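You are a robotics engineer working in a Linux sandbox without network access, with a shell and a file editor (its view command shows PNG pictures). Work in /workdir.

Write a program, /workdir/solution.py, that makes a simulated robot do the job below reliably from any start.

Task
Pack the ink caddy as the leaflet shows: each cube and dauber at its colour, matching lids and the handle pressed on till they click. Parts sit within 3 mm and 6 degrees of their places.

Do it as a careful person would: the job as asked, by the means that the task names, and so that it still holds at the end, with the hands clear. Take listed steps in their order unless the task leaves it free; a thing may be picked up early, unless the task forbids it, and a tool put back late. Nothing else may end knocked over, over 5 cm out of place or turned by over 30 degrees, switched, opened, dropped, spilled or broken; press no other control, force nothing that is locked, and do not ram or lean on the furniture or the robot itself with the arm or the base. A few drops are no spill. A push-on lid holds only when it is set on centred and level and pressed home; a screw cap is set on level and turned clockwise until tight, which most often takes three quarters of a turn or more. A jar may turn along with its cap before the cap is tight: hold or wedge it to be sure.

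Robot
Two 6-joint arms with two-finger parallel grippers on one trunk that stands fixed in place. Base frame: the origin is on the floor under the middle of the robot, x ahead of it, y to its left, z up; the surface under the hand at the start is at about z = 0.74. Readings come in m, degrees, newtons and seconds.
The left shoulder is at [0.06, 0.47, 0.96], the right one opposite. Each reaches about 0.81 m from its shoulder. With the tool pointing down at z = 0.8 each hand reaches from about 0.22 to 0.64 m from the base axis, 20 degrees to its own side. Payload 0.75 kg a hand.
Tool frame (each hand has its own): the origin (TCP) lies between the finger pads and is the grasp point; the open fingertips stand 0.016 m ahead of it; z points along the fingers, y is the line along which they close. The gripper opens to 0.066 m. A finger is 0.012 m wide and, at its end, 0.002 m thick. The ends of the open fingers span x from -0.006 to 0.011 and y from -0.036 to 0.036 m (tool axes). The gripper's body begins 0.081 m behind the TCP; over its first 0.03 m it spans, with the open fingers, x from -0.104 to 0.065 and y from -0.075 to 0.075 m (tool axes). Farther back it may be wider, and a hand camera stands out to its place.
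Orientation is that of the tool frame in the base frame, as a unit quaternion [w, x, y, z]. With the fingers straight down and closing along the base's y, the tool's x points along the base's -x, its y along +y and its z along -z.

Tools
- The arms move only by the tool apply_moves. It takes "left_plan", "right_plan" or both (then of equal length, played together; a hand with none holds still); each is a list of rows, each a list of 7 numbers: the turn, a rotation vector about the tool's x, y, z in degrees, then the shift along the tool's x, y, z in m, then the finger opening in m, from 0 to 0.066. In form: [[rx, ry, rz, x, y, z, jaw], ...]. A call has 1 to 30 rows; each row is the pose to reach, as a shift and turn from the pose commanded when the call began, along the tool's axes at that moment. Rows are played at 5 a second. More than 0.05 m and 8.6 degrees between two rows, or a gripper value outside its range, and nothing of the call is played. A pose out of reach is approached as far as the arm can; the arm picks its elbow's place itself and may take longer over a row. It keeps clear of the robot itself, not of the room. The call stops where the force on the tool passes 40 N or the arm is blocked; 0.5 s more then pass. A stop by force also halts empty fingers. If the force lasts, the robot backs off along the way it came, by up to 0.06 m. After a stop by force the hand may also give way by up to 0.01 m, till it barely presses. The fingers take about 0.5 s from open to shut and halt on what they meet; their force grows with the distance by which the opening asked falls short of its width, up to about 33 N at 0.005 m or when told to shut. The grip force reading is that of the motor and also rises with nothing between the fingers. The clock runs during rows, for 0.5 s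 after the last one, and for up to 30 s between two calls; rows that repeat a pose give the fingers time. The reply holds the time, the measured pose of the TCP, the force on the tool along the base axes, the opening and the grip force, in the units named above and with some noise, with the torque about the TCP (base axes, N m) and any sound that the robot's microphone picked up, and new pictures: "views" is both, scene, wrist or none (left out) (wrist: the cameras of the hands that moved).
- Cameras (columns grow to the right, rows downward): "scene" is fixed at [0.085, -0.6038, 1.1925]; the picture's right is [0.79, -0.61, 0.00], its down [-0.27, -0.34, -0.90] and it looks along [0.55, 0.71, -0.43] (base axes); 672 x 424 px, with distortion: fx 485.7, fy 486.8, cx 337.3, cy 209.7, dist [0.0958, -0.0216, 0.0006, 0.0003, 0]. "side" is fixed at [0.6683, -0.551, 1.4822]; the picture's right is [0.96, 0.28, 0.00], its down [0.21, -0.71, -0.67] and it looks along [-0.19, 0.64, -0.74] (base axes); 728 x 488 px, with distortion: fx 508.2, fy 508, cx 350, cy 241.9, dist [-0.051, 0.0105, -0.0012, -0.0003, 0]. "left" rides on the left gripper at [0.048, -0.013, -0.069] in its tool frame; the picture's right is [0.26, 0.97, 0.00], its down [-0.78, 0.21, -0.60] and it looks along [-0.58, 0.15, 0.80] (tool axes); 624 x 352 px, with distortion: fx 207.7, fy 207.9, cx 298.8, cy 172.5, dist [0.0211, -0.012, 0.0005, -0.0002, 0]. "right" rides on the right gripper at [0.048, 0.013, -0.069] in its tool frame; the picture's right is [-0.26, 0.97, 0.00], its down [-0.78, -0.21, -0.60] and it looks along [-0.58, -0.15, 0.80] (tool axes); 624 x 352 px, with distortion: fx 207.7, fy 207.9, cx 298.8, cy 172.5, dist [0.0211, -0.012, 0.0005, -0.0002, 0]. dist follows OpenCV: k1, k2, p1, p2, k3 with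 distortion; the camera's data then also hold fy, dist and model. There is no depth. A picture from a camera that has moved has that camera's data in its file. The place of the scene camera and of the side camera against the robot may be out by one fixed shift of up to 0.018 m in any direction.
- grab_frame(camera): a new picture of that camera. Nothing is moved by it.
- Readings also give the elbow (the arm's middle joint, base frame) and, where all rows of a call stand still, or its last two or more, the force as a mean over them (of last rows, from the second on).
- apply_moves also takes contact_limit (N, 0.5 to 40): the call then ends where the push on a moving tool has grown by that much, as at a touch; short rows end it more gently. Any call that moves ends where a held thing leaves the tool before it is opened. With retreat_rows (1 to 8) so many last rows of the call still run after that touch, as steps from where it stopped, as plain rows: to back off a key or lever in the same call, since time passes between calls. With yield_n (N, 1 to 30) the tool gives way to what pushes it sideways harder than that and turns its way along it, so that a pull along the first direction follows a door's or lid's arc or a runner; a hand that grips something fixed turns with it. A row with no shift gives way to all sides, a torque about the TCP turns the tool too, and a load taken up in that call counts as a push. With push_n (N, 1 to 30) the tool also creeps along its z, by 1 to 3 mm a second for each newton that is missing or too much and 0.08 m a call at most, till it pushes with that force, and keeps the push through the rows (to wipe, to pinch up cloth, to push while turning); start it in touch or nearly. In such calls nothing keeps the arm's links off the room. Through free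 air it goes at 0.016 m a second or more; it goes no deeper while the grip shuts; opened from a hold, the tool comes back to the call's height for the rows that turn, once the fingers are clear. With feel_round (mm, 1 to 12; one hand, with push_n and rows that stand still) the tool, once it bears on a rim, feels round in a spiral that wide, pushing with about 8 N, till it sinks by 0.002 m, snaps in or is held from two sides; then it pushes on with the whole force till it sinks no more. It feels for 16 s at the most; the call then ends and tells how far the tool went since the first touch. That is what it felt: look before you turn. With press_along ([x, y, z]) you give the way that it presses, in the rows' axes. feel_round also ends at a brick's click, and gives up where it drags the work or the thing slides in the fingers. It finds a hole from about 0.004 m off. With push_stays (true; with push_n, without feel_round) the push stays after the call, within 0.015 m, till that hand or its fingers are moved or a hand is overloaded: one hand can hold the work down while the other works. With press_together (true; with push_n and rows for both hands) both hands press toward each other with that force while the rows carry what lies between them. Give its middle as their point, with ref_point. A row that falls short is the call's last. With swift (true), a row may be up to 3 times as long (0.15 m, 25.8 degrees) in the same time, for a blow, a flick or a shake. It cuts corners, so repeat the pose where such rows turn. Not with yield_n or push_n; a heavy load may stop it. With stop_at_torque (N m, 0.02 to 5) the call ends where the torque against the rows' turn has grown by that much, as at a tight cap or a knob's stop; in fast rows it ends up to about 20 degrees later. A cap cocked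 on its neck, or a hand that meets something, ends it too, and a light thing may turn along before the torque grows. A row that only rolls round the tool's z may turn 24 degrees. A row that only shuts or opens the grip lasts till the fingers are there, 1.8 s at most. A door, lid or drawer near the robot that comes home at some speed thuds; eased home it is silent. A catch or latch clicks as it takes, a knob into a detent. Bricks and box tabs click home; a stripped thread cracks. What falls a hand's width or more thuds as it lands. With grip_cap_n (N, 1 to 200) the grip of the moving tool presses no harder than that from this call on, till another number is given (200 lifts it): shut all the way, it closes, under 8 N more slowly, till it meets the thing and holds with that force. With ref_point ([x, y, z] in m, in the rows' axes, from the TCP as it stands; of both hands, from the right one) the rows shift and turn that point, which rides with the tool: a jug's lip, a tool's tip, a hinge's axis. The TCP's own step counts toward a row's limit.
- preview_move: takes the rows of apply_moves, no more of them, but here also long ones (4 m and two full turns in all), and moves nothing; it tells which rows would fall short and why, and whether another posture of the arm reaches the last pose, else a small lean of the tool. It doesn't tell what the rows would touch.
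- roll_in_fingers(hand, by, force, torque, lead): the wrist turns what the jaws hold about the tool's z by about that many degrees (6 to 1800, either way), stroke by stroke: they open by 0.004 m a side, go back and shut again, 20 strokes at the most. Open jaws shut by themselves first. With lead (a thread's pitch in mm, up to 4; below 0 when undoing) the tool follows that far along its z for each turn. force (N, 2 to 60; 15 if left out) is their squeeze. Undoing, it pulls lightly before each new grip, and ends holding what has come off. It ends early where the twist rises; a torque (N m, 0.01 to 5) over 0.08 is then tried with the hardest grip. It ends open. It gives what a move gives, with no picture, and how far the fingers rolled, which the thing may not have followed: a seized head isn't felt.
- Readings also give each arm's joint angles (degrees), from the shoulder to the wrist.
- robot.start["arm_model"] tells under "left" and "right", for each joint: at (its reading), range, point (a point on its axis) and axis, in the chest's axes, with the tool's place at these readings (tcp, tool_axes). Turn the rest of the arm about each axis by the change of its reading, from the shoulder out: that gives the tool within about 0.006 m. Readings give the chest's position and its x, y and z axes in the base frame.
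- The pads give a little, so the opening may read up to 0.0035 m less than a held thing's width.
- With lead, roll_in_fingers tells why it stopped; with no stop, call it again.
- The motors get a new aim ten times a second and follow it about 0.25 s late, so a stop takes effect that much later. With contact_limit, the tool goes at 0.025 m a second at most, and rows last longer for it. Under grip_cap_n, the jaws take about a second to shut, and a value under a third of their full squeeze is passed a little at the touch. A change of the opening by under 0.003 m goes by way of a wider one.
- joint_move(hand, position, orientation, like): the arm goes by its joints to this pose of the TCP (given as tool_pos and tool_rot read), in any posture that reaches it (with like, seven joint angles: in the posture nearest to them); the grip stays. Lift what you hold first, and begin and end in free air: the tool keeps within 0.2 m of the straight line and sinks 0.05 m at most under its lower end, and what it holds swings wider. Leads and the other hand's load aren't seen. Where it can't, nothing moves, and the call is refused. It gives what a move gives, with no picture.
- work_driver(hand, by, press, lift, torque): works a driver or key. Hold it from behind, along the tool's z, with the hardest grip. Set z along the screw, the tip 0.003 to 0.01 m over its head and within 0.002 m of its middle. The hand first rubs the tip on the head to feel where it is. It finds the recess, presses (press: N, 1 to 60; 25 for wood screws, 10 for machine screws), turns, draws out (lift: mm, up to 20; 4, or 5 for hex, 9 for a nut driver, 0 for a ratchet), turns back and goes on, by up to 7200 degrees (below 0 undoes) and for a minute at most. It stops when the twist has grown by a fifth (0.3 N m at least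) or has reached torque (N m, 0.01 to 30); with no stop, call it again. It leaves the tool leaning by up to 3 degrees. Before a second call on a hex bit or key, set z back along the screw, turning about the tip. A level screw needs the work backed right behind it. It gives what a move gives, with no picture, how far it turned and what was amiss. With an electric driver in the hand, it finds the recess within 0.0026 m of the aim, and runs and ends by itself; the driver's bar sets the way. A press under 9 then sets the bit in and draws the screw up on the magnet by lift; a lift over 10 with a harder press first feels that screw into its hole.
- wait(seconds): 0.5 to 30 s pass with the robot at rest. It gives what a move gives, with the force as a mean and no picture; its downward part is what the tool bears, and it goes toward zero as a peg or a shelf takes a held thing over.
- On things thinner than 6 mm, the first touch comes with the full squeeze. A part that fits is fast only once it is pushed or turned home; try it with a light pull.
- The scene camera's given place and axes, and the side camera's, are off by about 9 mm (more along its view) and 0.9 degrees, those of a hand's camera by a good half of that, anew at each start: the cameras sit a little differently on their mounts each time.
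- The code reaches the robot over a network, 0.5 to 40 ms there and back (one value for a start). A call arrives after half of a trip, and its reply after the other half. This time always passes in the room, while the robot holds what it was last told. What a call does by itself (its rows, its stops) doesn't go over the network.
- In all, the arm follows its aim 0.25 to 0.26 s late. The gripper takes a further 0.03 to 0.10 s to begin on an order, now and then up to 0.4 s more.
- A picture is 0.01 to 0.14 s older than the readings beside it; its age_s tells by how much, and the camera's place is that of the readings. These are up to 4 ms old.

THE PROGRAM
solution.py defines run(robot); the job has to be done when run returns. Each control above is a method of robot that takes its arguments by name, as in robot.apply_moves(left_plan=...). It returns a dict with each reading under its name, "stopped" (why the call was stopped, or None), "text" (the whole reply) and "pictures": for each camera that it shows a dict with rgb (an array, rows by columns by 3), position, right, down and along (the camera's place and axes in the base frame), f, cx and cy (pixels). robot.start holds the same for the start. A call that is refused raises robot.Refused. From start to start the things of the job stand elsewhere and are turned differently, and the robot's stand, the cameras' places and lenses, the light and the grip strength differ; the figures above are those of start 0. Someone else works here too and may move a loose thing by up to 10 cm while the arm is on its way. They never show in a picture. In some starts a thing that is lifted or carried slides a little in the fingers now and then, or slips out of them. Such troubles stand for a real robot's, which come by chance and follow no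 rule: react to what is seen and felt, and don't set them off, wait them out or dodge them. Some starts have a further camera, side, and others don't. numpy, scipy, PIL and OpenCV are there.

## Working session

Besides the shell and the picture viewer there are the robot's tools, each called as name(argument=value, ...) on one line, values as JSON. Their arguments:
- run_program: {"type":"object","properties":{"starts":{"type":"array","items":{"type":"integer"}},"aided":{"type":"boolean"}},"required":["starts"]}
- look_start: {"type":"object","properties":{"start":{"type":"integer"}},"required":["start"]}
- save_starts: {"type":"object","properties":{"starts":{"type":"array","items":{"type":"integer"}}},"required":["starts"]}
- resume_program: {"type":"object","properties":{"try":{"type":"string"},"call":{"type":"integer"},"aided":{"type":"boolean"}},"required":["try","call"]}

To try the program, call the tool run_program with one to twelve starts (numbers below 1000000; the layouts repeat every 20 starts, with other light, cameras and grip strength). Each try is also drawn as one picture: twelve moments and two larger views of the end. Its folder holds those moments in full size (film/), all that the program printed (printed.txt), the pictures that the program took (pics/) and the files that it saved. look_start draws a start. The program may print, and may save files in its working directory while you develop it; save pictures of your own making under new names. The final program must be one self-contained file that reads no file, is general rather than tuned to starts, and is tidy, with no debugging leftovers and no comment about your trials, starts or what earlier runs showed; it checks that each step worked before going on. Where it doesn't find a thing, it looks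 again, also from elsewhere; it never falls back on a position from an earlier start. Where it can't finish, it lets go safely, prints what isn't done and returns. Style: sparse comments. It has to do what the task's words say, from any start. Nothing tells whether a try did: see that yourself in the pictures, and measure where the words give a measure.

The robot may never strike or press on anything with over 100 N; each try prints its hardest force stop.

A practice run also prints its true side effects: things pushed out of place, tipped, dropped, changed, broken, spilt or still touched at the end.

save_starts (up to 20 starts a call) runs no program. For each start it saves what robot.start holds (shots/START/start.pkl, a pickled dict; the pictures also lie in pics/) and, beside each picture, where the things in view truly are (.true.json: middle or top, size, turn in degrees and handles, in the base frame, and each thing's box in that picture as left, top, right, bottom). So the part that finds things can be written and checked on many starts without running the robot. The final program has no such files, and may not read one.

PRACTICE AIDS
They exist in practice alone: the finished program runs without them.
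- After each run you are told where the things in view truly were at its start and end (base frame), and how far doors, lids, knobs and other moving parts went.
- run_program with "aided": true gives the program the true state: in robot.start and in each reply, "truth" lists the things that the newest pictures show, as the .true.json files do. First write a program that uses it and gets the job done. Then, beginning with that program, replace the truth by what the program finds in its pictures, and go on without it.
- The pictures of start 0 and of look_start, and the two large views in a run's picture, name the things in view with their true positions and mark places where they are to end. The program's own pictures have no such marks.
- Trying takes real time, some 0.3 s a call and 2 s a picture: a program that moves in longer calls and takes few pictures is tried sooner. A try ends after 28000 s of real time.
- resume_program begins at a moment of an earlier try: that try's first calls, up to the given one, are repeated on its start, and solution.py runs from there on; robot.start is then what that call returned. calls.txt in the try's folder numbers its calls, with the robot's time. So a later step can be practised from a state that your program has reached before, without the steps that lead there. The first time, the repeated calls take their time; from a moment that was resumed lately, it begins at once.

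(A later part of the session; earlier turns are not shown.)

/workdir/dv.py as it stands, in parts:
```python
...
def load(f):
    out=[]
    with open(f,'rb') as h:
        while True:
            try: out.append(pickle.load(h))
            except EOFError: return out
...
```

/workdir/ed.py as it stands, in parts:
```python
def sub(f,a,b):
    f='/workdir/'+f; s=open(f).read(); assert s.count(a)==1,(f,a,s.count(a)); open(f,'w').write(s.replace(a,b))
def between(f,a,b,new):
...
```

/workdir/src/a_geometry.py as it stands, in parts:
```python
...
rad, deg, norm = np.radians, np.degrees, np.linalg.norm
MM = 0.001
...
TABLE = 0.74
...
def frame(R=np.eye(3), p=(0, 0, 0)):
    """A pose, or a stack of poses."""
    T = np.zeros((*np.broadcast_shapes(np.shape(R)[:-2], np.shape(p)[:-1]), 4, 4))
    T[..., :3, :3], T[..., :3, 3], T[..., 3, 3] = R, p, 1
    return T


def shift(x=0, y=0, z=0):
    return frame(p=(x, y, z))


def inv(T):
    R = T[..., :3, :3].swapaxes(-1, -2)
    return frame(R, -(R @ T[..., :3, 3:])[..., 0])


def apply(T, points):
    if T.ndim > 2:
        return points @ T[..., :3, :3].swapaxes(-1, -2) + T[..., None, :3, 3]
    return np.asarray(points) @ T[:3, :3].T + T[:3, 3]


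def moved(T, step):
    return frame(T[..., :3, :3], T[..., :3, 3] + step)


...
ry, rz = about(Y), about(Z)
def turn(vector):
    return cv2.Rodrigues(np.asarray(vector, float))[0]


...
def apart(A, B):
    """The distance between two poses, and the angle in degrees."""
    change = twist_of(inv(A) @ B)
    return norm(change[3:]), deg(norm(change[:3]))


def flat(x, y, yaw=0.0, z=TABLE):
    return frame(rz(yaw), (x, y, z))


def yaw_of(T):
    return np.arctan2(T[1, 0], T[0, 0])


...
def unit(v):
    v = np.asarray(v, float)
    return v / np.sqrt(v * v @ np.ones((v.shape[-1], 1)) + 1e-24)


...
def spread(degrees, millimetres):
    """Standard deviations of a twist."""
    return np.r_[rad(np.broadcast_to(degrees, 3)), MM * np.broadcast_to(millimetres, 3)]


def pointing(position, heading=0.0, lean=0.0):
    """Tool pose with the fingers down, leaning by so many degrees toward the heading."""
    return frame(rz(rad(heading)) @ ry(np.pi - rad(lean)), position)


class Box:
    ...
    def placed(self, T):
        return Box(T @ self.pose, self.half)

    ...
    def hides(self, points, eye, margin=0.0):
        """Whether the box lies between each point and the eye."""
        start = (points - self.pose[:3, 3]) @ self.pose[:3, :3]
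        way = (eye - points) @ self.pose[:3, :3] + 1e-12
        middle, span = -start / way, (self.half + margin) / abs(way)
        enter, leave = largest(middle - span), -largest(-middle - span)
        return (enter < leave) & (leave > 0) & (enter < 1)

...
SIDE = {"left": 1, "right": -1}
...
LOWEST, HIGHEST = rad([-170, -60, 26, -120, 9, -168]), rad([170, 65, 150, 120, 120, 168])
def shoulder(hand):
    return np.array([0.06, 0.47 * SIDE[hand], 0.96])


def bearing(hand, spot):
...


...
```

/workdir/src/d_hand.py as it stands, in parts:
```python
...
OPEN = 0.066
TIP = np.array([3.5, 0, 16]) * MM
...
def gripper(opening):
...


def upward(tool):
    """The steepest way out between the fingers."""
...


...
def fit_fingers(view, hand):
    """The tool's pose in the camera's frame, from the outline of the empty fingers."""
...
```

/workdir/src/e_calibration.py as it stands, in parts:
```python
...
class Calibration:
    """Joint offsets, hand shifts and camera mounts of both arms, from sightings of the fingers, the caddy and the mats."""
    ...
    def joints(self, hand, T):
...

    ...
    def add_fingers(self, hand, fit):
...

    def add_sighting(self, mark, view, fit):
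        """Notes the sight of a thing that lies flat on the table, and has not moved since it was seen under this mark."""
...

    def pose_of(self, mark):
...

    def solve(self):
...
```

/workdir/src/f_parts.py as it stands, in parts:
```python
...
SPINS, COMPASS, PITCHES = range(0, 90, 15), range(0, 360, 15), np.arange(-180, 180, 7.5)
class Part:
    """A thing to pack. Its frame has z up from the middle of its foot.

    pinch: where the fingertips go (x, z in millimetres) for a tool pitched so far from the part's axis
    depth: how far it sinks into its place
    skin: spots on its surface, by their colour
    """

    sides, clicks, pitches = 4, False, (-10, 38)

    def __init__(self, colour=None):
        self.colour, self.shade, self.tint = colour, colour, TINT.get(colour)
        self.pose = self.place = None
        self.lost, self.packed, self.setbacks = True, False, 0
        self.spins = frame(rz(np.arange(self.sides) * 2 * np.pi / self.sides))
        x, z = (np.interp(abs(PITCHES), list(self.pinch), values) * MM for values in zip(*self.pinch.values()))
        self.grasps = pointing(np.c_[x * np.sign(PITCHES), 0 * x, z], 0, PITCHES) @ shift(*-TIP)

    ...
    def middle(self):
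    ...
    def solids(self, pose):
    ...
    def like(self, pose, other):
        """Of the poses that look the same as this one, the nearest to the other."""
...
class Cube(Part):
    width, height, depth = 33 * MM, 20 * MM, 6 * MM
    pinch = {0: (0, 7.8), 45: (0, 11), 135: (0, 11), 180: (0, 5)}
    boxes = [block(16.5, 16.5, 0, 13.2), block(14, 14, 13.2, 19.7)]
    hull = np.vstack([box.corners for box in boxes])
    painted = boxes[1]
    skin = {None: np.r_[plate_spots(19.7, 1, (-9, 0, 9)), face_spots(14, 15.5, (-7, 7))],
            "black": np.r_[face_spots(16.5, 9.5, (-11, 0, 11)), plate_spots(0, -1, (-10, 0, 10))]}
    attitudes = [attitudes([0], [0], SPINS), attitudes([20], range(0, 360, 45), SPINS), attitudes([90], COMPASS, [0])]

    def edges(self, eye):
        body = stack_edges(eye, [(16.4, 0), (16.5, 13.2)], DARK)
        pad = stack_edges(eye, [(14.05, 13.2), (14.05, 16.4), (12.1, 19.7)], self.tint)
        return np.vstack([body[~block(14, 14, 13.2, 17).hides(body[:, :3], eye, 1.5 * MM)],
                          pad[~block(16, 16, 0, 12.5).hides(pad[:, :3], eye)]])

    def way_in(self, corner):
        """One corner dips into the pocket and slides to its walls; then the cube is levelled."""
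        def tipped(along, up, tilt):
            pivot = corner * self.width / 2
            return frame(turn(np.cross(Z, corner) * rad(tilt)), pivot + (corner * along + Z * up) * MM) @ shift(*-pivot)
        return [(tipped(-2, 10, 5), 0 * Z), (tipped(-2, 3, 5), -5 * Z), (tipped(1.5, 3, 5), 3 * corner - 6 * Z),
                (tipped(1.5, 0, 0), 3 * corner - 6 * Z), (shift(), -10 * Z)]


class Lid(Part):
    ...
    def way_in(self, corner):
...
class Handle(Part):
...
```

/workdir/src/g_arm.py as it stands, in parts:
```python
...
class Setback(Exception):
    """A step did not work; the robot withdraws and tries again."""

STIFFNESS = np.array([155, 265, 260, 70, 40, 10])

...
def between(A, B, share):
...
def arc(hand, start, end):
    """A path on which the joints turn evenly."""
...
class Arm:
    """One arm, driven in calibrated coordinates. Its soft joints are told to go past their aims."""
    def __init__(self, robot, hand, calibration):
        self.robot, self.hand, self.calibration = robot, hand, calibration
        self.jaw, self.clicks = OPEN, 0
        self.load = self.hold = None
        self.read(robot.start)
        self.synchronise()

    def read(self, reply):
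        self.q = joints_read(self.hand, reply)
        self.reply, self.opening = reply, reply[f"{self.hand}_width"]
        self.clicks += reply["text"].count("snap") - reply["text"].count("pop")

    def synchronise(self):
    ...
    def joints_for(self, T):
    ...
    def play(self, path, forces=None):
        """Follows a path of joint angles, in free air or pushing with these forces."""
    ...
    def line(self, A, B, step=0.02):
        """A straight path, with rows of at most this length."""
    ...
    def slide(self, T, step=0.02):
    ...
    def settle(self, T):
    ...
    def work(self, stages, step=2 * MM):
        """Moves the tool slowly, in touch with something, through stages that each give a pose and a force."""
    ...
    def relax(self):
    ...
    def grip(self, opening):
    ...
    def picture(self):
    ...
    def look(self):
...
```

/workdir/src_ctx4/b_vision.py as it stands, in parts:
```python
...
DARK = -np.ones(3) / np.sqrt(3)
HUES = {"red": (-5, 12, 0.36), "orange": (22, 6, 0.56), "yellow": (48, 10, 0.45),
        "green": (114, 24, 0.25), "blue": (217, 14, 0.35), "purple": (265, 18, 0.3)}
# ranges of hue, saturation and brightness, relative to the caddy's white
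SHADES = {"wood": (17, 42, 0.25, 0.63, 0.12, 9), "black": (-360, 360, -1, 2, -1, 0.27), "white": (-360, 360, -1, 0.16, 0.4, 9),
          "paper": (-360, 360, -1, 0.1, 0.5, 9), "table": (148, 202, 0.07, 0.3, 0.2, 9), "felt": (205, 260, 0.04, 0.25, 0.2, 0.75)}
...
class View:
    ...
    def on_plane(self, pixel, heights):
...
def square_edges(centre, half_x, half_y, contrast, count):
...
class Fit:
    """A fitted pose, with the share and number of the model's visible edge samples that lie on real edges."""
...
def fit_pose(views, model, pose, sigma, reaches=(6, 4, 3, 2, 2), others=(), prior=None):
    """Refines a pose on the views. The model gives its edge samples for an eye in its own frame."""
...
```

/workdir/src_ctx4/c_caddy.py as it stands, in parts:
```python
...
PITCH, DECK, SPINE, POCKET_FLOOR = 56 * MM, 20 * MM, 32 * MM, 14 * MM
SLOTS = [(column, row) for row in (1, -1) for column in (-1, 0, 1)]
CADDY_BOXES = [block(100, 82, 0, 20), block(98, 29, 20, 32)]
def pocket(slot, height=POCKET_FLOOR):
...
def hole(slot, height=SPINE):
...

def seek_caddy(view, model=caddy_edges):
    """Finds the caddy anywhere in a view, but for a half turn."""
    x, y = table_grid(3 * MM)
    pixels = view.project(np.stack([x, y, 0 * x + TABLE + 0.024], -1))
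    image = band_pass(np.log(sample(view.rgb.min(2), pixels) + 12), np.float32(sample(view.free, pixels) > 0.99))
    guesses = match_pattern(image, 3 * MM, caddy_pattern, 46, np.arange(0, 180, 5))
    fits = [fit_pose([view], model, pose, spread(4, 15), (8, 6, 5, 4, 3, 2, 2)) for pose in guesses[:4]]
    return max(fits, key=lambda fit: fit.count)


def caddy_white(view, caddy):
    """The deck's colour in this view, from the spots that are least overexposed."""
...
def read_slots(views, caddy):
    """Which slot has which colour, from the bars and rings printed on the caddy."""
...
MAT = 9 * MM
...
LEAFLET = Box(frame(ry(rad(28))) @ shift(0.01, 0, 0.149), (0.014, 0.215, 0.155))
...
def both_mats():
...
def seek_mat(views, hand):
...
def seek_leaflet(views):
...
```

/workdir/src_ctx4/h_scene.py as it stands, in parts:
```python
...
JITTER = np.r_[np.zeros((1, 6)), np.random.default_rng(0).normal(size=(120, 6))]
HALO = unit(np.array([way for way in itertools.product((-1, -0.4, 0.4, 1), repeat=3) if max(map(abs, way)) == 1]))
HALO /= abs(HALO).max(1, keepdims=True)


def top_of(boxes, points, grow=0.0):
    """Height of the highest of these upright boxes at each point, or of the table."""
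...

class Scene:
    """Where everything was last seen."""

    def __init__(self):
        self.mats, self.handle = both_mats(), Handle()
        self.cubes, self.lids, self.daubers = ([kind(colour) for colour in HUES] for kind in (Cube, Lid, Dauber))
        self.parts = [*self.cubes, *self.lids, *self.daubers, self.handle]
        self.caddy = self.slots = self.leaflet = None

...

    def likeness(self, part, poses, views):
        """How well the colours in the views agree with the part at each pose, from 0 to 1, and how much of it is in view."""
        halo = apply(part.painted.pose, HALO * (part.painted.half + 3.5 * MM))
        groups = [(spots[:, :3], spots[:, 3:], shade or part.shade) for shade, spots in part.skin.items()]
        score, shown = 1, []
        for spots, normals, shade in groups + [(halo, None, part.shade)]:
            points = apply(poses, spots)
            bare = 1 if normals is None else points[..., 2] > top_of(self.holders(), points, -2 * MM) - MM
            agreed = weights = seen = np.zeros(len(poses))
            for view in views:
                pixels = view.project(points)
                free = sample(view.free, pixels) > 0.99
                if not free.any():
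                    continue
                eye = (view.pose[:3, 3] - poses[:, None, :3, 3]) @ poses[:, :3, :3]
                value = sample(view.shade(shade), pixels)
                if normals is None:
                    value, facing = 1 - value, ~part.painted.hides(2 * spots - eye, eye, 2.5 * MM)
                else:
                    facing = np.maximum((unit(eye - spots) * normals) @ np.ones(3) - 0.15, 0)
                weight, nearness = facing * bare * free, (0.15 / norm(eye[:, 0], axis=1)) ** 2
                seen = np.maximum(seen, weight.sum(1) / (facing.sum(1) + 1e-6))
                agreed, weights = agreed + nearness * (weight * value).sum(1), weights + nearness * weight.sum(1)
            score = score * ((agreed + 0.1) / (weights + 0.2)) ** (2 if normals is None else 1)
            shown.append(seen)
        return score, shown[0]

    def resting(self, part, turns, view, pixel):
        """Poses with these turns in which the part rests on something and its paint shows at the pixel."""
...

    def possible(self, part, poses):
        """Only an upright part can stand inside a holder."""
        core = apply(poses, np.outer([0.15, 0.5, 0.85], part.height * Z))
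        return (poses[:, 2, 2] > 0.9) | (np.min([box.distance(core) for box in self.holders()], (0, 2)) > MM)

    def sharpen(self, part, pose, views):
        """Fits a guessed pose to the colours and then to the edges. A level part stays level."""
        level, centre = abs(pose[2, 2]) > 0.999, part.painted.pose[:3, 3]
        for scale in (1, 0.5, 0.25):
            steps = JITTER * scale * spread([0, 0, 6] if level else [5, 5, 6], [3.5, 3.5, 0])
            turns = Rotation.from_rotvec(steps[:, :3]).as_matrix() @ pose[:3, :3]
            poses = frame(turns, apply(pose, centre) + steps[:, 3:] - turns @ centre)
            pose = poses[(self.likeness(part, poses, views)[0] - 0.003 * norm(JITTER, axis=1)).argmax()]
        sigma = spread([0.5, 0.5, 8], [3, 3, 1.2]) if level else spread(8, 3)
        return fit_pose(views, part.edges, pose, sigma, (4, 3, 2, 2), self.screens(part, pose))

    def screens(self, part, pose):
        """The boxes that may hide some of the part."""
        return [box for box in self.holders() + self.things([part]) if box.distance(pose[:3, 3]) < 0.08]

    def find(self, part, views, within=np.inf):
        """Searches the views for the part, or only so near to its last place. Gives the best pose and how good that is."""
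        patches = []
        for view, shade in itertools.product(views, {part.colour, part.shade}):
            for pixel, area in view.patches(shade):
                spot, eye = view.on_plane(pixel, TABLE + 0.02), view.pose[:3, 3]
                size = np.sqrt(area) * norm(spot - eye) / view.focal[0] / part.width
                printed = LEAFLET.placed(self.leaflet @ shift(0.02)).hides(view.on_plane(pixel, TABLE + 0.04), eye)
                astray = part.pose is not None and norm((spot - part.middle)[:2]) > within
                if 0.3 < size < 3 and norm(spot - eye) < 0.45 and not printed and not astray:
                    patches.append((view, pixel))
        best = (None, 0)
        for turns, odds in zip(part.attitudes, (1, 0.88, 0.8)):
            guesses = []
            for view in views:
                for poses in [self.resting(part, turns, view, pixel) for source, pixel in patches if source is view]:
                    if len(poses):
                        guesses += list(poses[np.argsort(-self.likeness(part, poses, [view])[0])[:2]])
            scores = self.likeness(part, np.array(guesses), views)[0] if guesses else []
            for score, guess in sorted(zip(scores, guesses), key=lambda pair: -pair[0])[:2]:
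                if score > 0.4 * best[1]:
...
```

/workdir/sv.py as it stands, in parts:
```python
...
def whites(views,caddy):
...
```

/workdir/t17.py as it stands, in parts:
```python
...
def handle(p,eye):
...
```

```bash
cd /workdir && python --version && python - <<'EOF'
from ed import *
sub('src/g_arm.py','''        self.clicks += reply["text"].count("snap") - reply["text"].count("pop")
''','''        self.clicks += str(reply.get("heard")).count("snap") - str(reply.get("heard")).count("pop")
''')
f='src/h_scene.py'
sub(f,'''HALO /= abs(HALO).max(1, keepdims=True)
''','''HALO /= abs(HALO).max(1, keepdims=True)
WORKTOP, STAND = Box(shift(0.5, 0, TABLE - 0.05), (0.6, 0.9, 0.05)), Box(shift(0, 0, 0.8), (0.168, 0.7, 0.035))
FOUND, SURE = 0.17, 0.3
''')
between(f,'class Scene:','    def likeness(','''def better(*finds):
    return max(finds, key=lambda find: find[1])


class Scene:
    """Where everything was last seen."""

    def __init__(self):
        self.mats, self.handle = both_mats(), Handle()
        self.cubes, self.lids, self.daubers = ([kind(colour) for colour in HUES] for kind in (Cube, Lid, Dauber))
        self.steps = [self.cubes, self.lids, self.daubers, [self.handle]]
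        self.parts = sum(self.steps, [])
        self.caddy = self.leaflet = None

    def floors(self):
        return [mat.felt.placed(mat.pose) for mat in self.mats.values() if mat.pose is not None]

    def holders(self):
        holders = [box.placed(mat.pose) for mat in self.mats.values() if mat.pose is not None for box in mat.holders]
        return holders + [box.placed(self.caddy) for box in CADDY_BOXES if self.caddy is not None]

    def things(self, but=None):
        return [box for part in self.parts if not part.lost and part is not but for box in part.solids(part.pose)]

    def obstacles(self, but=None):
        leaflet = [] if self.leaflet is None else [LEAFLET.placed(self.leaflet)]
        return [STAND, *leaflet, *self.holders(), *self.things(but)]

    def assign(self, slots):
        self.handle.place = shift(z=DECK)
        for cube, lid, dauber in zip(self.cubes, self.lids, self.daubers):
            slot = slots[cube.colour]
            cube.place, lid.place = shift(*pocket(slot)), shift(*pocket(slot, POCKET_FLOOR + 13.2 * MM))
            dauber.place = shift(*hole(slot, DECK))

    def put_caddy(self, pose):
        self.caddy = flat(*pose[:2, 3], yaw_of(pose))
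        for part in self.parts:
            if part.packed:
                part.pose = self.caddy @ part.place

    def follow_caddy(self, view, screens=()):
        """The caddy's pose as this view has it."""
        fit = fit_pose([view], caddy_edges, self.caddy, spread(1.5, 4), (8, 6, 4, 3, 2, 2), [*self.screens(None, self.caddy), *screens])
        if fit.share < 0.5 or fit.count < 40:
            raise CaddyLost("the caddy is not where it was")
        self.put_caddy(fit.pose)
        return fit.pose

''')
between(f,'    def possible(self',None,'''    def possible(self, part, poses):
        """No part is inside another, and only an upright one can stand inside a holder."""
        core = apply(poses, np.outer([0.15, 0.5, 0.85], part.height * Z))
        free = (poses[:, 2, 2] > 0.9) | (np.min([box.distance(core) for box in self.holders()], (0, 2)) > MM)
        for box in self.things(part):
            free &= box.distance(core[:, 1]) > -MM
        return free

    def screens(self, part, pose):
        """The boxes that may hide some of a thing."""
        boxes = self.things(part) + (self.holders() if part else [])
        return [box for box in boxes if box.distance(pose[:3, 3]) < (0.08 if part else 0.15)]

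    def refit(self, part, pose, views):
        """Fits a guessed pose to the colours and then to the edges; a level part stays level. Gives the pose and how good it is."""
        level, centre = abs(pose[2, 2]) > 0.999, part.painted.pose[:3, 3]
        for scale in (1, 0.5, 0.25):
            steps = JITTER * scale * spread([0, 0, 6] if level else [5, 5, 6], [3.5, 3.5, 0]) * part.looseness
            turns = Rotation.from_rotvec(steps[:, :3]).as_matrix() @ pose[:3, :3]
            poses = frame(turns, apply(pose, centre) + steps[:, 3:] - turns @ centre)
            pose = poses[(self.likeness(part, poses, views)[0] - 0.003 * norm(JITTER, axis=1)).argmax()]
        sigma = spread([0.5, 0.5, 8], [3, 3, 1.5]) if level else spread(8, 3)
        fit = fit_pose(views, part.edges, pose, sigma, (4, 3, 2, 2), self.screens(part, pose))
        score = self.likeness(part, fit.pose[None], views)[0][0] * self.possible(part, fit.pose[None])[0]
        return fit.pose, score * (0.3 + 0.7 * fit.share) * (1 if level else 0.85)

    def shown(self, part, pose, view):
        return self.likeness(part, pose[None], [view])[1][0] > 0.5

    def find(self, part, views, around=(0, 0, 0), within=np.inf):
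        """Searches the views for the part, or only so near to a spot. Gives the best pose and how good it is."""
        patches, twins = [], [box for twin in self.parts if twin is not part and twin.colour == part.colour and not twin.lost
                              for box in twin.solids(twin.pose)]
        for view, shade in itertools.product(views, {part.colour, part.shade}):
            for pixel, area in view.patches(shade):
                spot, eye = view.on_plane(pixel, TABLE + 0.02), view.pose[:3, 3]
                size = np.sqrt(area) * norm(spot - eye) / view.focal[0] / part.width
                printed = LEAFLET.placed(self.leaflet @ shift(0.02)).hides(view.on_plane(pixel, TABLE + 0.04), eye)
                taken = any(box.hides(view.on_plane(pixel, TABLE), eye) for box in twins)
                if 0.3 < size < 3 and norm(spot - eye) < 0.45 and norm((spot - around)[:2]) < within and not (printed or taken):
                    patches.append((view, pixel))
        best = (None, 0)
        for turns in part.attitudes:
            guesses = []
            for view, pixel in patches:
                poses = self.resting(part, turns, view, pixel)
                if len(poses):
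                    guesses += list(poses[np.argsort(-self.likeness(part, poses, [view])[0])[:2]])
            scores = self.likeness(part, np.array(guesses), views)[0] if guesses else []
            for score, guess in sorted(zip(scores, guesses), key=lambda pair: -pair[0])[:2]:
                if score > max(0.4 * best[1], 0.03):
                    close = sorted(views, key=lambda view: norm((view.pose - guess)[:3, 3]) - self.shown(part, guess, view))
                    best = better(best, self.refit(part, guess, close[:3]))
        return best

    def update(self, view, focus):
        """Follows a part and the loose parts around it."""
        spot = focus.middle
        for part in self.parts:
            if part.packed or part.lost or norm(part.middle - spot) > 0.18:
                continue
            near = norm(part.middle - spot) < 0.09 and self.shown(part, part.pose, view)
            pose, score = self.refit(part, part.pose, [view]) if near else (None, 0)
            if part is not self.handle and (part is focus or score < SURE):
                pose, score = better((pose, score), self.find(part, [view], spot, 0.14 if part is focus else 0.08))
            if score > (FOUND if part is focus else SURE):
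                part.pose = part.like(pose, part.pose)
            elif part is focus:
                part.lost = True


''')
sub('src/g_arm.py','''STIFFNESS = np''','''class CaddyLost(Setback):
    """The caddy has to be sought again."""


STIFFNESS = np''')
f='src/f_parts.py'
sub(f,'''    sides, clicks, pitches = 4, False, (-10, 38)
''','''    sides, clicks, pitches, looseness = 4, False, (-10, 38), 1
''')
sub(f,'''self.lost, self.packed, self.setbacks = True, False, 0''','''self.lost, self.packed, self.moves = True, False, 0''')
sub(f,'''    hull = np.vstack([box.corners for box in boxes])

    def edges(self, eye):
        rows = []''','''    hull = np.vstack([box.corners for box in boxes])
    painted, looseness = boxes[0], np.array([0.2, 0.2, 0.2, 1, 1, 1])
    skin = {None: np.array([[x * MM, y * 7.5 * MM, (90.5 if y == 0 else 81) * MM, 0, y, y == 0]
                            for x in range(-84, 85, 14) for y in (-1, 0, 1)])}
    attitudes = []

    def __init__(self):
        super().__init__()
        self.shade = "walnut"

    def edges(self, eye):
        rows = []''')
sub('src/b_vision.py','''SHADES = {"wood":''','''SHADES = {"walnut": (2, 36, 0.22, 0.8, 0.03, 0.75), "wood":''')
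EOF
cat > src/i_plan.py <<'EOF'
# ---------------------------------------------------------------- planning

REGRASP = 6


def gaps(boxes, points):
    """The distance of each box from each set of points."""
    low, high = points.min((0, 1)), points.max((0, 1))
    rows = [box.distance(points).min(1) for box in boxes if box.distance((low + high) / 2) < norm(high - low) / 2 + 0.02]
    return np.array([np.ones(len(points)), *rows])


def trail(caddy, hook, pull):
    """The caddy's poses as a point of it is pulled along the table."""
    poses = [caddy]
    for step in [pull / 12] * 12:
        arm = poses[-1][:3, :3] @ hook * [1, 1, 0]
        R = rz(np.cross(arm, step)[2] / (0.07 ** 2 + arm @ arm))
        poses.append(frame(R @ poses[-1][:3, :3], poses[-1][:3, 3] + step + arm - R @ arm))
    return np.array(poses)


class Move:
    """One hand takes a part from a pose to another, or to its place."""

    def __init__(self, hand, pitch, opening, source, target, packs):
        self.hand, self.pitch, self.opening = hand, pitch, opening
        self.source, self.target, self.packs = source, target, packs


class Planner:
    """Chooses poses by their cost, which is infinite where an arm doesn't reach or the gripper would touch something."""

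    def __init__(self, scene, calibration):
        self.scene, self.calibration = scene, calibration

    def strain(self, hand, tools):
        q = self.calibration.joints(hand, np.array([tools, moved(tools, 0.06 * Z)]))
        slack = deg(np.minimum(q - LOWEST, HIGHEST - q)).min((0, -1))
        return np.where(slack > 0, 2 * np.exp(-abs(slack) / 6) + 0.15 * q[0, ..., 5] ** 2, np.inf)

    def crowding(self, tools, opening, but=None):
        points = apply(tools, gripper(opening))
        sweep = np.concatenate([points + rise * upward(tools)[:, None] for rise in (0, 0.02, 0.05)], 1)
        below, beside = gaps([WORKTOP, *self.scene.floors()], points), gaps(self.scene.obstacles(but), sweep)
        cost = 1.5 * np.exp(-abs(below) / (3 * MM)).sum(0) + 3 * np.exp(-abs(beside) / (4 * MM)).sum(0)
        return np.where(np.minimum(below.min(0), beside.min(0)) > 0, cost, np.inf)

    def costs(self, part, poses, opening, most_roll=5):
        """The cost of each grasp, by the part's pose, the hand, the pitch and the side that is taken."""
        tools = poses[:, None, None] @ part.spins @ part.grasps[:, None]
        lean, roll = deg(np.arctan2(-tools[..., 2, 0], -tools[..., 2, 2])), deg(np.arcsin(abs(tools[..., 2, 1]).clip(0, 1)))
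        worth = (abs(lean) < 56) & (roll < most_roll)
        tools, cost = tools[worth], ((lean[worth] - 12) / 25) ** 2 + (roll[worth] / 14) ** 2
        cost = cost + np.array([self.strain(hand, tools) for hand in SIDE])
        reached = np.isfinite(cost).any(0)
        if reached.any():
            cost[:, reached] += self.crowding(tools[reached], opening, part)
        costs = np.full((2, *worth.shape), np.inf)
        costs[:, worth] = cost
        return costs.swapaxes(0, 1)

    def rests(self, part, opening, avoid=()):
        """Poses of the part at a few clear spots of the table, and their costs."""
        grid = np.stack(np.meshgrid(np.arange(0.26, 0.6, 0.02), np.arange(-0.44, 0.45, 0.02), TABLE), -1).reshape(-1, 3)
        room = np.min([box.distance(grid) for box in [*self.scene.floors(), *self.scene.obstacles(part), *avoid]], 0)
        spots = [grid[(np.minimum(room, 0.08) - 0.2 * norm(grid[:, :2] - anchor, axis=1) + (room > 0.04)).argmax()]
                 for anchor in ((0.34, 0.3), (0.34, -0.3), (0.5, 0))]
        poses = [part.rests(spot) for spot in spots]
        return np.concatenate(poses), np.concatenate([self.costs(part, group, opening) for group in poses])

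    def plan(self, part, avoid=None):
        """The first move of the cheapest way to the part's place; or, with boxes to avoid, a move to a clear spot."""
        goal = self.scene.caddy @ part.place
        last = self.costs(part, goal[None], part.width + 9 * MM)
        last[:, :, (PITCHES < part.pitches[0]) | (PITCHES > part.pitches[1])] = np.inf
        for opening in part.width + np.array([13, 6]) * MM:
            first = self.costs(part, part.pose[None], opening, 32)[0]
            poses, costs, onward = goal[None], last, np.zeros(1)
            if avoid is not None:
                poses, costs = self.rests(part, opening, avoid)
                onward = REGRASP * (poses[:, 2, 2] < 0.5)
            elif not (first.min(-1) + last.min(-1)).min() < REGRASP + first.min() + last.min():
                poses, costs = (np.concatenate(pair) for pair in zip((poses, costs), self.rests(part, opening)))
                between_poses = (costs.min(-1)[:, None] + costs.min(-1)).min((2, 3)) + REGRASP
                onward = np.r_[0, np.full(len(poses) - 1, np.inf)]
                for _ in range(3):
                    onward = np.minimum(onward, (between_poses + onward).min(1))
            total = first.min(-1) + costs.min(-1) + onward[:, None, None]
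            k, hand, pitch = np.unravel_index(total.argmin(), total.shape)
            if np.isfinite(total.min()):
                source, target = (part.spins[cost[hand, pitch].argmin()] for cost in (first, costs[k]))
                return Move(list(SIDE)[hand], pitch, opening, part.pose @ source, poses[k] @ target, avoid is None and k == 0)
        return None

    def rest_for(self, part, hand, pitch):
        """Where a hand can put down the part it holds."""
        poses, costs = self.rests(part, part.width + 13 * MM)
        costs = costs[:, list(SIDE).index(hand), pitch]
        k, side = np.unravel_index(costs.argmin(), costs.shape)
        return poses[k] @ part.spins[side]

    def vantage(self, spot, distance, swerve=0, hands=tuple(SIDE)):
        """The hand and the tool pose that look down on a spot most easily."""
        leans, options = np.arange(0, 46, 5), []
        for hand in hands:
            tools = pointing(spot, bearing(hand, spot) + swerve, leans) @ shift(0.01, 0, -distance)
            costs = self.strain(hand, tools) + self.crowding(tools, OPEN) + (leans / 20) ** 2
            options += [(cost, hand, tool) for cost, tool in zip(costs, tools)]
        cost, hand, tool = min(options, key=lambda option: option[0])
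        if not np.isfinite(cost):
            raise Setback("no arm can look there")
        return hand, tool

    def lookout(self, hand, holder):
        """A pose from which a hand sees both legs of the handle while the other hand, at this pose, sets it in."""
        headings = np.arange(-180, 180, 10)
        tools = pointing(apply(self.scene.caddy, 0.045 * Z), headings, 40) @ shift(0.02, 0, -0.16)
        other = Box(holder @ shift(-0.02, 0, -0.15), (0.09, 0.08, 0.1))
        costs = self.strain(hand, tools) + self.crowding(tools, OPEN) + 4 * np.cos(rad(headings) - yaw_of(self.scene.caddy)) ** 2
        costs += 5 * np.exp(-gaps([other], apply(tools, gripper(OPEN))).min(0) / 0.012)
        costs += 10 * (SIDE[hand] * np.sin(rad(headings)) > 0.2)
        return tools[costs.argmin()]

    def haul(self):
        """The hole by which to draw the caddy into both arms' reach, the pull, and the poses that it passes."""
        scene, options = self.scene, []
        rim = apply(shift(z=5 * MM), square_edges(np.zeros(3), 0.104, 0.086, DARK, 9)[:, :3])
        taken = [dauber.place[:2, 3] for dauber in scene.daubers if dauber.packed]
        for hook, y in itertools.product(map(hole, SLOTS), np.arange(-0.03, 0.031, 0.015)):
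            if not any(norm(hook[:2] - place) < MM for place in taken):
                pull = np.array([BERTH, y, TABLE]) - scene.caddy[:3, 3]
                poses = trail(scene.caddy, hook, pull)
                points = apply(poses[1:], rim)
                loose = [box for part in scene.parts if not (part.lost or part.packed) for box in part.solids(part.pose)]
                cost = abs(poses[-1, 1, 3]) / 0.02 + apart(poses[0], poses[-1])[1] / 15 - poses[0, :3, :3] @ hook @ unit(pull) / 0.05
                cost += 6 * np.exp(-gaps(scene.floors(), points).min() / 0.006) + 2 * (gaps(loose, points).min(1) < 0.012).sum()
                options.append((cost, hook, pull, poses))
        return min(options, key=lambda option: option[0])[1:]


EOF
cat > src/j_job.py <<'EOF'
# ---------------------------------------------------------------- the job

SURVEY = {"right": [(0.58, -0.15), (0.56, -0.36), (0.45, -0.36), (0.45, -0.15), (0.32, -0.13), (0.32, -0.36)],
          "left": [(0.32, 0.18), (0.48, 0.2), (0.65, 0.23), (0.67, 0.43), (0.49, 0.43), (0.34, 0.42)]}
NUDGES = np.array([(0, 0), (0, 0), (1.5, 0), (-1.5, 0), (0, 1.5), (0, -1.5)]) * MM
MOST_MOVES = 12


def parking(hand):
    return pointing((0.33, 0.4 * SIDE[hand], 0.98))


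def centred(hold):
    """The pads centre a part and turn it square to them."""
    z = unit(hold[:3, 2] * [1, 0, 1])
    return frame(np.c_[np.cross(Y, z), Y, z], hold[:3, 3] * [1, 0, 1])


class Job:
    def __init__(self, robot):
        self.calibration, self.scene = Calibration(), Scene()
        self.planner = Planner(self.scene, self.calibration)
        self.arms = {hand: Arm(robot, hand, self.calibration) for hand in SIDE}
        self.marks, self.caddy_known, self.arm = itertools.count(), False, None

    # getting about

    def travel(self, arm, T):
        """Goes to a pose, as low as it can while keeping well clear of everything."""
        outline, obstacles, start = arm.outline(), self.scene.obstacles(), arm.target
        for height in TABLE + np.arange(0.075, 0.25, 0.015):
            ends = [moved(A, max(0, height - apply(A, outline)[:, 2].min()) * Z) for A in (start, T)]
            path = arc(arm.hand, *arm.joints_for(np.array(ends)))
            points = apply(np.array([self.calibration.tool(arm.hand, q) for q in path]), outline)
            if points[..., 2].min() > TABLE + 0.065 and gaps(obstacles, points).min() > 0.014:
                break
        arm.play(arm.line(start, ends[0]) + path + arm.line(ends[1], T))

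    def park(self, arm):
        if apart(arm.pose, parking(arm.hand))[0] > 0.05:
            self.travel(arm, parking(arm.hand))

    def use(self, hand):
        """Gives an arm to work with, once the other is out of its way."""
        for arm in self.arms.values():
            if arm.hand != hand:
                self.park(arm)
        self.arm = self.arms[hand]
        return self.arm

    def behold(self, spot, distance, swerve=0, hands=tuple(SIDE)):
        hand, tool = self.planner.vantage(np.array([*spot[:2], TABLE + 0.01]), distance, swerve, hands)
        arm = self.use(hand)
        arm.jaw = OPEN
        self.travel(arm, tool)
        return arm.look()

    # looking

    def learn_mount(self, arm):
        best = Fit(None)
        for heading in (0, 30, -30, 60):
            arm.play(arc(arm.hand, arm.aim, arm.joints_for(parking(arm.hand) @ frame(rz(rad(heading))))))
            best = max(best, fit_fingers(arm.picture(), arm.hand), key=lambda fit: fit.share)
            if best.share > 0.8:
                break
        if best.share < 0.4:
            raise Setback(f"the {arm.hand} camera doesn't show the fingers")
        self.calibration.add_fingers(arm.hand, best)

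    def sight_caddy(self, hand, mark, guess, stations):
        """Looks at the caddy from these distances and sides, and notes what is seen for the calibration."""
        views = []
        for distance, swerve in stations:
            view, fit = self.behold(guess[:3, 3], distance, swerve * SIDE[hand], [hand]), Fit(None)
            if self.scene.caddy is not None:
                fit = fit_pose([view], caddy_edges, guess, spread(3, 10), (10, 8, 6, 4, 3, 2, 2), self.scene.screens(None, guess))
            if fit.share < 0.7:
                fit = max(fit, seek_caddy(view, guess), key=lambda fit: fit.count)
            if fit.share > 0.55 and fit.count > 80:
                self.calibration.add_sighting(mark, view, fit)
                self.calibration.whites.setdefault(hand, caddy_white(view, fit.pose))
                self.scene.put_caddy(fit.pose)
                guess, views = self.scene.caddy, views + [view]
                if len(views) == 2:
                    return views
        raise CaddyLost("the caddy is not to be seen")

    def locate_caddy(self, guess):
        """Finds the caddy with both hands, calibrates them on it and reads its colours."""
        mark, views = next(self.marks), []
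        for hand in sorted(SIDE, key=lambda hand: self.arms[hand] is not self.arm):
            views += self.sight_caddy(hand, mark, guess, [(0.18, 30), (0.12, -20), (0.22, 0), (0.15, 10), (0.26, -30)])
            guess = self.scene.caddy
        self.recalibrate(views)
        self.scene.put_caddy(self.calibration.pose_of(mark))
        self.scene.assign(read_slots(views, self.scene.caddy))
        self.caddy_known = True
        return mark, views

    def recalibrate(self, views):
        self.calibration.solve()
        for view in views:
            self.calibration.place(view)

    def survey(self):
        scene = self.scene
        for arm in self.arms.values():
            self.learn_mount(arm)
        mark, views = self.locate_caddy(flat(0.5, 0.02))
        for hand in sorted(SIDE, key=lambda hand: self.arms[hand] is not self.arm):
            views += [self.behold(spot, 0.18, 15 * SIDE[hand], [hand]) for spot in SURVEY[hand]]
        for hand, mat in scene.mats.items():
            mat.pose = seek_mat(views, hand)
            for view in views:
                fit = fit_pose([view], mat.edges, mat.pose, spread(1, 6), (10, 8, 6, 4, 3, 2, 2))
                if fit.share > 0.6 and fit.count > 40:
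                    self.calibration.add_sighting(hand, view, fit)
        self.recalibrate(views)
        scene.put_caddy(self.calibration.pose_of(mark))
        scene.leaflet = seek_leaflet(views)
        for hand, mat in scene.mats.items():
            if hand in self.calibration.places:
                mat.pose = self.calibration.pose_of(hand)
        scene.handle.pose, scene.handle.lost = scene.mats["right"].pose @ frame(rz(np.pi / 2), (67.8 * MM, 0, MAT)), False
        for part in scene.parts[:-1]:
            pose, score = scene.find(part, views)
            if score > FOUND:
                part.pose, part.lost = pose, False

    def search(self, part):
        """Looks for a part, first from two sides where it was last, then all over the table."""
        spots, views = [*SURVEY["left"], (0.52, 0.03), (0.33, 0), *SURVEY["right"]], []
        if part.pose is not None:
            spots = [part.middle] * 2 + sorted(spots, key=lambda spot: norm(part.middle[:2] - spot))
        for spot, swerve in zip(spots, itertools.cycle((-25, 25))):
            views.append(self.behold(spot, 0.15, swerve))
            pose, score = self.scene.find(part, views[-2:])
            if part.pose is not None and self.scene.shown(part, part.pose, views[-1]):
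                pose, score = better((pose, score), self.scene.refit(part, part.pose, views[-2:]))
            if score > (SURE if len(views) == 1 else FOUND):
                part.pose, part.lost = pose, False
                return
        raise Setback("it is not to be seen")

    # handling

    def pick(self, arm, part, move):
        scene, grasp = self.scene, part.grasps[move.pitch]
        part.pose, arm.jaw = move.source, move.opening
        tool = part.pose @ grasp
        self.travel(arm, moved(tool, 0.065 * unit(upward(tool) - tool[:3, 2])))
        scene.update(arm.look(), part)
        tool, (distance, angle) = part.pose @ grasp, apart(part.pose, move.source)
        blocked = gaps(scene.things(part), apply(tool[None], gripper(arm.jaw))).min() < 0
        if part.lost or distance > 0.012 or (angle > 12 and part.sides < 24) or angle > 20 or blocked:
            raise Setback("things are not as they were last seen")
        arm.slide(moved(tool, 0.02 * upward(tool)))
        pose, score = scene.refit(part, part.pose, [arm.look()])
        if score < 0.6 * FOUND or apart(pose, part.pose)[0] > 0.008:
            raise Setback("it has moved")
        part.pose, tool = pose, pose @ grasp
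        arm.slide(moved(tool, 0.016 * upward(tool)))
        arm.work([(tool, 0 * Z)], 5 * MM)
        if apart(arm.pose, tool)[0] > 4 * MM:
            raise Setback("the fingers don't get round it")
        hold = centred(inv(arm.pose) @ part.pose)
        arm.grip(0)
        if abs(arm.opening + 1.5 * MM - part.width) > 3 * MM:
            arm.grip(move.opening)
            raise Setback("the fingers missed it")
        arm.load, arm.hold, arm.pitch, part.lost = part, hold, move.pitch, True
        arm.slide(moved(arm.pose, 0.025 * upward(tool)), 0.008)

    def check_hold(self, arm, view, tool):
        """Measures how the part sits in the fingers, which this view has at the given pose."""
        part = arm.load
        if abs(arm.opening + 1.5 * MM - part.width) > 4 * MM:
            raise Setback("it has slipped")
        expected = tool @ arm.hold
        fit = fit_pose([view], part.edges, expected, spread([1.5, 3, 1.5], [2, 0.7, 2]), (6, 4, 3, 2, 2))
        if fit.share > 0.4:
            arm.hold = inv(tool) @ fit.pose

    def release(self, arm, opening):
        part = arm.load
        arm.relax()
        part.pose, part.lost, arm.load = arm.pose @ arm.hold, False, None
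        arm.grip(opening)
        arm.slide(moved(arm.pose, 0.045 * Z), 0.015)

    def put_down(self, arm, target):
        self.travel(arm, moved(target, 0.015 * Z) @ inv(arm.hold))
        self.check_hold(arm, arm.look(), arm.pose)
        arm.slide(moved(target, 0.008 * Z) @ inv(arm.hold))
        arm.work([(moved(target, -MM * Z) @ inv(arm.hold), -2 * Z)])
        part = arm.load
        self.release(arm, part.width + 13 * MM)
        part.pose = target

    def insert(self, arm, part, place, observer):
        """Sets the part into its place, trying a little to each side where it doesn't go in."""
        scene, hover = self.scene, moved(place, (part.depth + 0.012) * Z)
        self.travel(arm, scene.caddy @ hover @ inv(arm.hold))
        for nudge in NUDGES:
            for _ in range(3):
                if observer:
                    view = observer.look()
                    seen = scene.follow_caddy(view, part.solids(arm.pose @ arm.hold))
                view_own = arm.look()
                caddy = scene.follow_caddy(view_own, part.solids(arm.pose @ arm.hold))
                if observer:
                    self.check_hold(arm, view, seen @ inv(caddy) @ arm.pose)
                else:
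                    self.check_hold(arm, view_own, arm.pose)
                distance, angle = apart(arm.pose @ arm.hold, caddy @ hover)
                if distance < 5 * MM and angle < 4:
                    break
                arm.slide(caddy @ hover @ inv(arm.hold))
            goal, arm.clicks = caddy @ place @ shift(*nudge), 0
            corner = np.sign(apply(inv(goal), shoulder(arm.hand))) * [1, 1, 0]
            stages = [(goal @ pose @ inv(arm.hold), goal[:3, :3] @ force) for pose, force in part.way_in(corner)]
            arm.settle(stages[0][0])
            arm.work(stages[1:2])
            if (inv(goal) @ arm.pose @ arm.hold)[2, 3] < part.depth - 2 * MM or part.depth < 8 * MM:
                arm.work(stages[2:])
                if arm.clicks > 0 if part.clicks else (inv(goal) @ arm.pose @ arm.hold)[2, 3] < 2.5 * MM:
                    return
            arm.relax()
            arm.slide(caddy @ hover @ inv(arm.hold), 0.008)
        raise Setback("it doesn't go in")

    def seated(self, part, view):
        """Whether the view shows the part in its place; where it shows it nearby, that is noted."""
        goal = self.scene.follow_caddy(view) @ part.place
        fit = fit_pose([view], part.edges, goal, spread(4, 2.5), (5, 4, 3, 2, 2), self.scene.screens(part, goal))
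        distance, angle = apart(goal, fit.pose)
        return self.scene.likeness(part, fit.pose[None], [view])[0][0] > 0.2 and distance < 3 * MM and angle < 6

    def transfer(self, part, move):
        arm, observer = self.use(move.hand), None
        place = inv(self.scene.caddy) @ move.target
        self.pick(arm, part, move)
        if not move.packs:
            return self.put_down(arm, move.target)
        if part is self.scene.handle:
            observer = next(other for other in self.arms.values() if other is not arm)
            observer.jaw = OPEN
            self.travel(observer, self.planner.lookout(observer.hand, move.target @ inv(arm.hold)))
        self.insert(arm, part, place, observer)
        self.release(arm, part.width + 9 * MM)
        if not self.seated(part, (observer or arm).look()):
            part.lost = True
            raise Setback("it doesn't sit in its place")
        part.packed = True

    def draw_caddy(self):
        """Hooks the shut fingers into one of the caddy's holes and pulls it closer."""
        scene = self.scene
        hook, pull, poses = self.planner.haul()
        lane = [CADDY_BOXES[0].placed(pose) for pose in poses[2:]]
        for part in scene.parts:
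            if not (part.lost or part.packed) and min(box.distance(apply(part.pose, part.hull)).min() for box in lane) < 0.012:
                move = self.planner.plan(part, lane)
                if move:
                    return self.transfer(part, move)
        hand, heading, lean = self.planner.hooking(apply(scene.caddy, hook), pull)
        arm = self.use(hand)
        arm.jaw = 0

        def hooked(caddy, height):
            return pointing(apply(caddy, hook + height * Z), heading, lean) @ shift(*-TIP)
        self.travel(arm, hooked(scene.caddy, 0.025))
        caddy = scene.follow_caddy(arm.look())
        arm.settle(hooked(caddy, 3 * MM))
        self.caddy_known, start = False, hooked(caddy, -6 * MM)
        arm.work([(start, -6 * Z)])
        drawing = 17 * unit(pull) - 7 * Z
        arm.work([(start, drawing), (moved(start, pull), drawing)], 6 * MM)
        arm.relax()
        scene.put_caddy(moved(poses[-1], (arm.pose - moved(start, pull))[:3, 3]))
        arm.slide(moved(arm.pose, 0.04 * Z), 0.01)

    def advance(self, part):
        """Does the next thing that is needed to get a part packed."""
        scene = self.scene
        if not self.caddy_known:
            self.locate_caddy(scene.caddy)
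        if norm(scene.caddy[:2, 3] - (BERTH, 0)) > 0.045:
            return self.draw_caddy()
        if part.lost:
            self.search(part)
        move = self.planner.plan(part)
        if move:
            return self.transfer(part, move)
        loose = [other for other in scene.parts[:-1] if not (other.lost or other.packed or other is part)]
        for other in sorted(loose, key=lambda other: norm(other.middle - part.middle))[:2]:
            move = norm(other.middle - part.middle) < 0.09 and self.planner.plan(other, part.solids(part.pose))
            if move:
                return self.transfer(other, move)
        part.lost = True
        raise Setback("no way to take it")

    def withdraw(self):
        """Backs off after a setback, and puts down what is still held."""
        arm = self.arm
        arm.relax()
        if arm.load and arm.opening < 0.5 * arm.load.width:
            arm.load.pose, arm.load = arm.pose @ arm.hold, None
        arm.slide(moved(arm.pose, 0.035 * upward(arm.pose)), 0.01)
        if arm.load:
            self.put_down(arm, self.planner.rest_for(arm.load, arm.hand, arm.pitch))

    def pack(self):
        self.survey()
        for step in self.scene.steps:
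            while not all(part.packed for part in step):
                part = min((part for part in step if not part.packed), key=lambda part: part.moves // 4)
                if part.moves == MOST_MOVES:
                    return
                part.moves += 1
                try:
                    self.advance(part)
                except Setback as setback:
                    print(f"{part}: {setback}")
                    self.caddy_known &= not isinstance(setback, CaddyLost)
                    self.withdraw()


def run(robot):
    job = Job(robot)
    try:
        job.pack()
        job.park(job.arm)
        job.use(job.arm.hand)
    except Setback as setback:
        print(f"Stopped: {setback}")
    left = [str(part) for part in job.scene.parts if not part.packed]
    print("Not packed: " + ", ".join(left) if left else "The caddy is packed.")
EOF
python - <<'EOF'
import sys; sys.path.insert(0,'/workdir')
from ed import *
sub('src/i_plan.py','REGRASP = 6\n','REGRASP, BERTH = 6, 0.325\n')
sub('src/i_plan.py','''        return min(options, key=lambda option: option[0])[1:]
''','''        return min(options, key=lambda option: option[0])[1:]

    def hooking(self, spot, pull):
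        """The hand, heading and lean with which the fingertips get from a spot to the end of a pull."""
        leans, options = np.arange(10, 41, 2.5), []
        for hand, swerve in itertools.product(SIDE, (0, 15, -15)):
            heading = bearing(hand, spot) + swerve
            ends = [pointing(end, heading, leans) @ shift(*-TIP) for end in (spot, spot + pull)]
            costs = self.strain(hand, ends[0]) + self.strain(hand, ends[1]) + (leans / 15) ** 2 + abs(heading) / 60
            costs += self.crowding(moved(ends[0], 0.008 * Z), 0)
            options += [(cost, hand, heading, lean) for cost, lean in zip(costs, leans)]
        return min(options)[1:]
''')
sub('src/c_caddy.py','''def seek_caddy(view, model=caddy_edges):
    """Finds the caddy anywhere in a view, but for a half turn."""''','''def seek_caddy(view, last):
    """Finds the caddy anywhere in a view, turned by no more than a right angle from its last pose."""''')
sub('src/c_caddy.py','''46, np.arange(0, 180, 5))
    fits = [fit_pose([view], model,''','''46, deg(yaw_of(last)) + np.arange(-90, 90, 5))
    fits = [fit_pose([view], caddy_edges,''')
sub('src/g_arm.py','self.load = self.hold = None','self.load = self.hold = self.pitch = None')
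EOF
```

```text
Python 3.13.15
```

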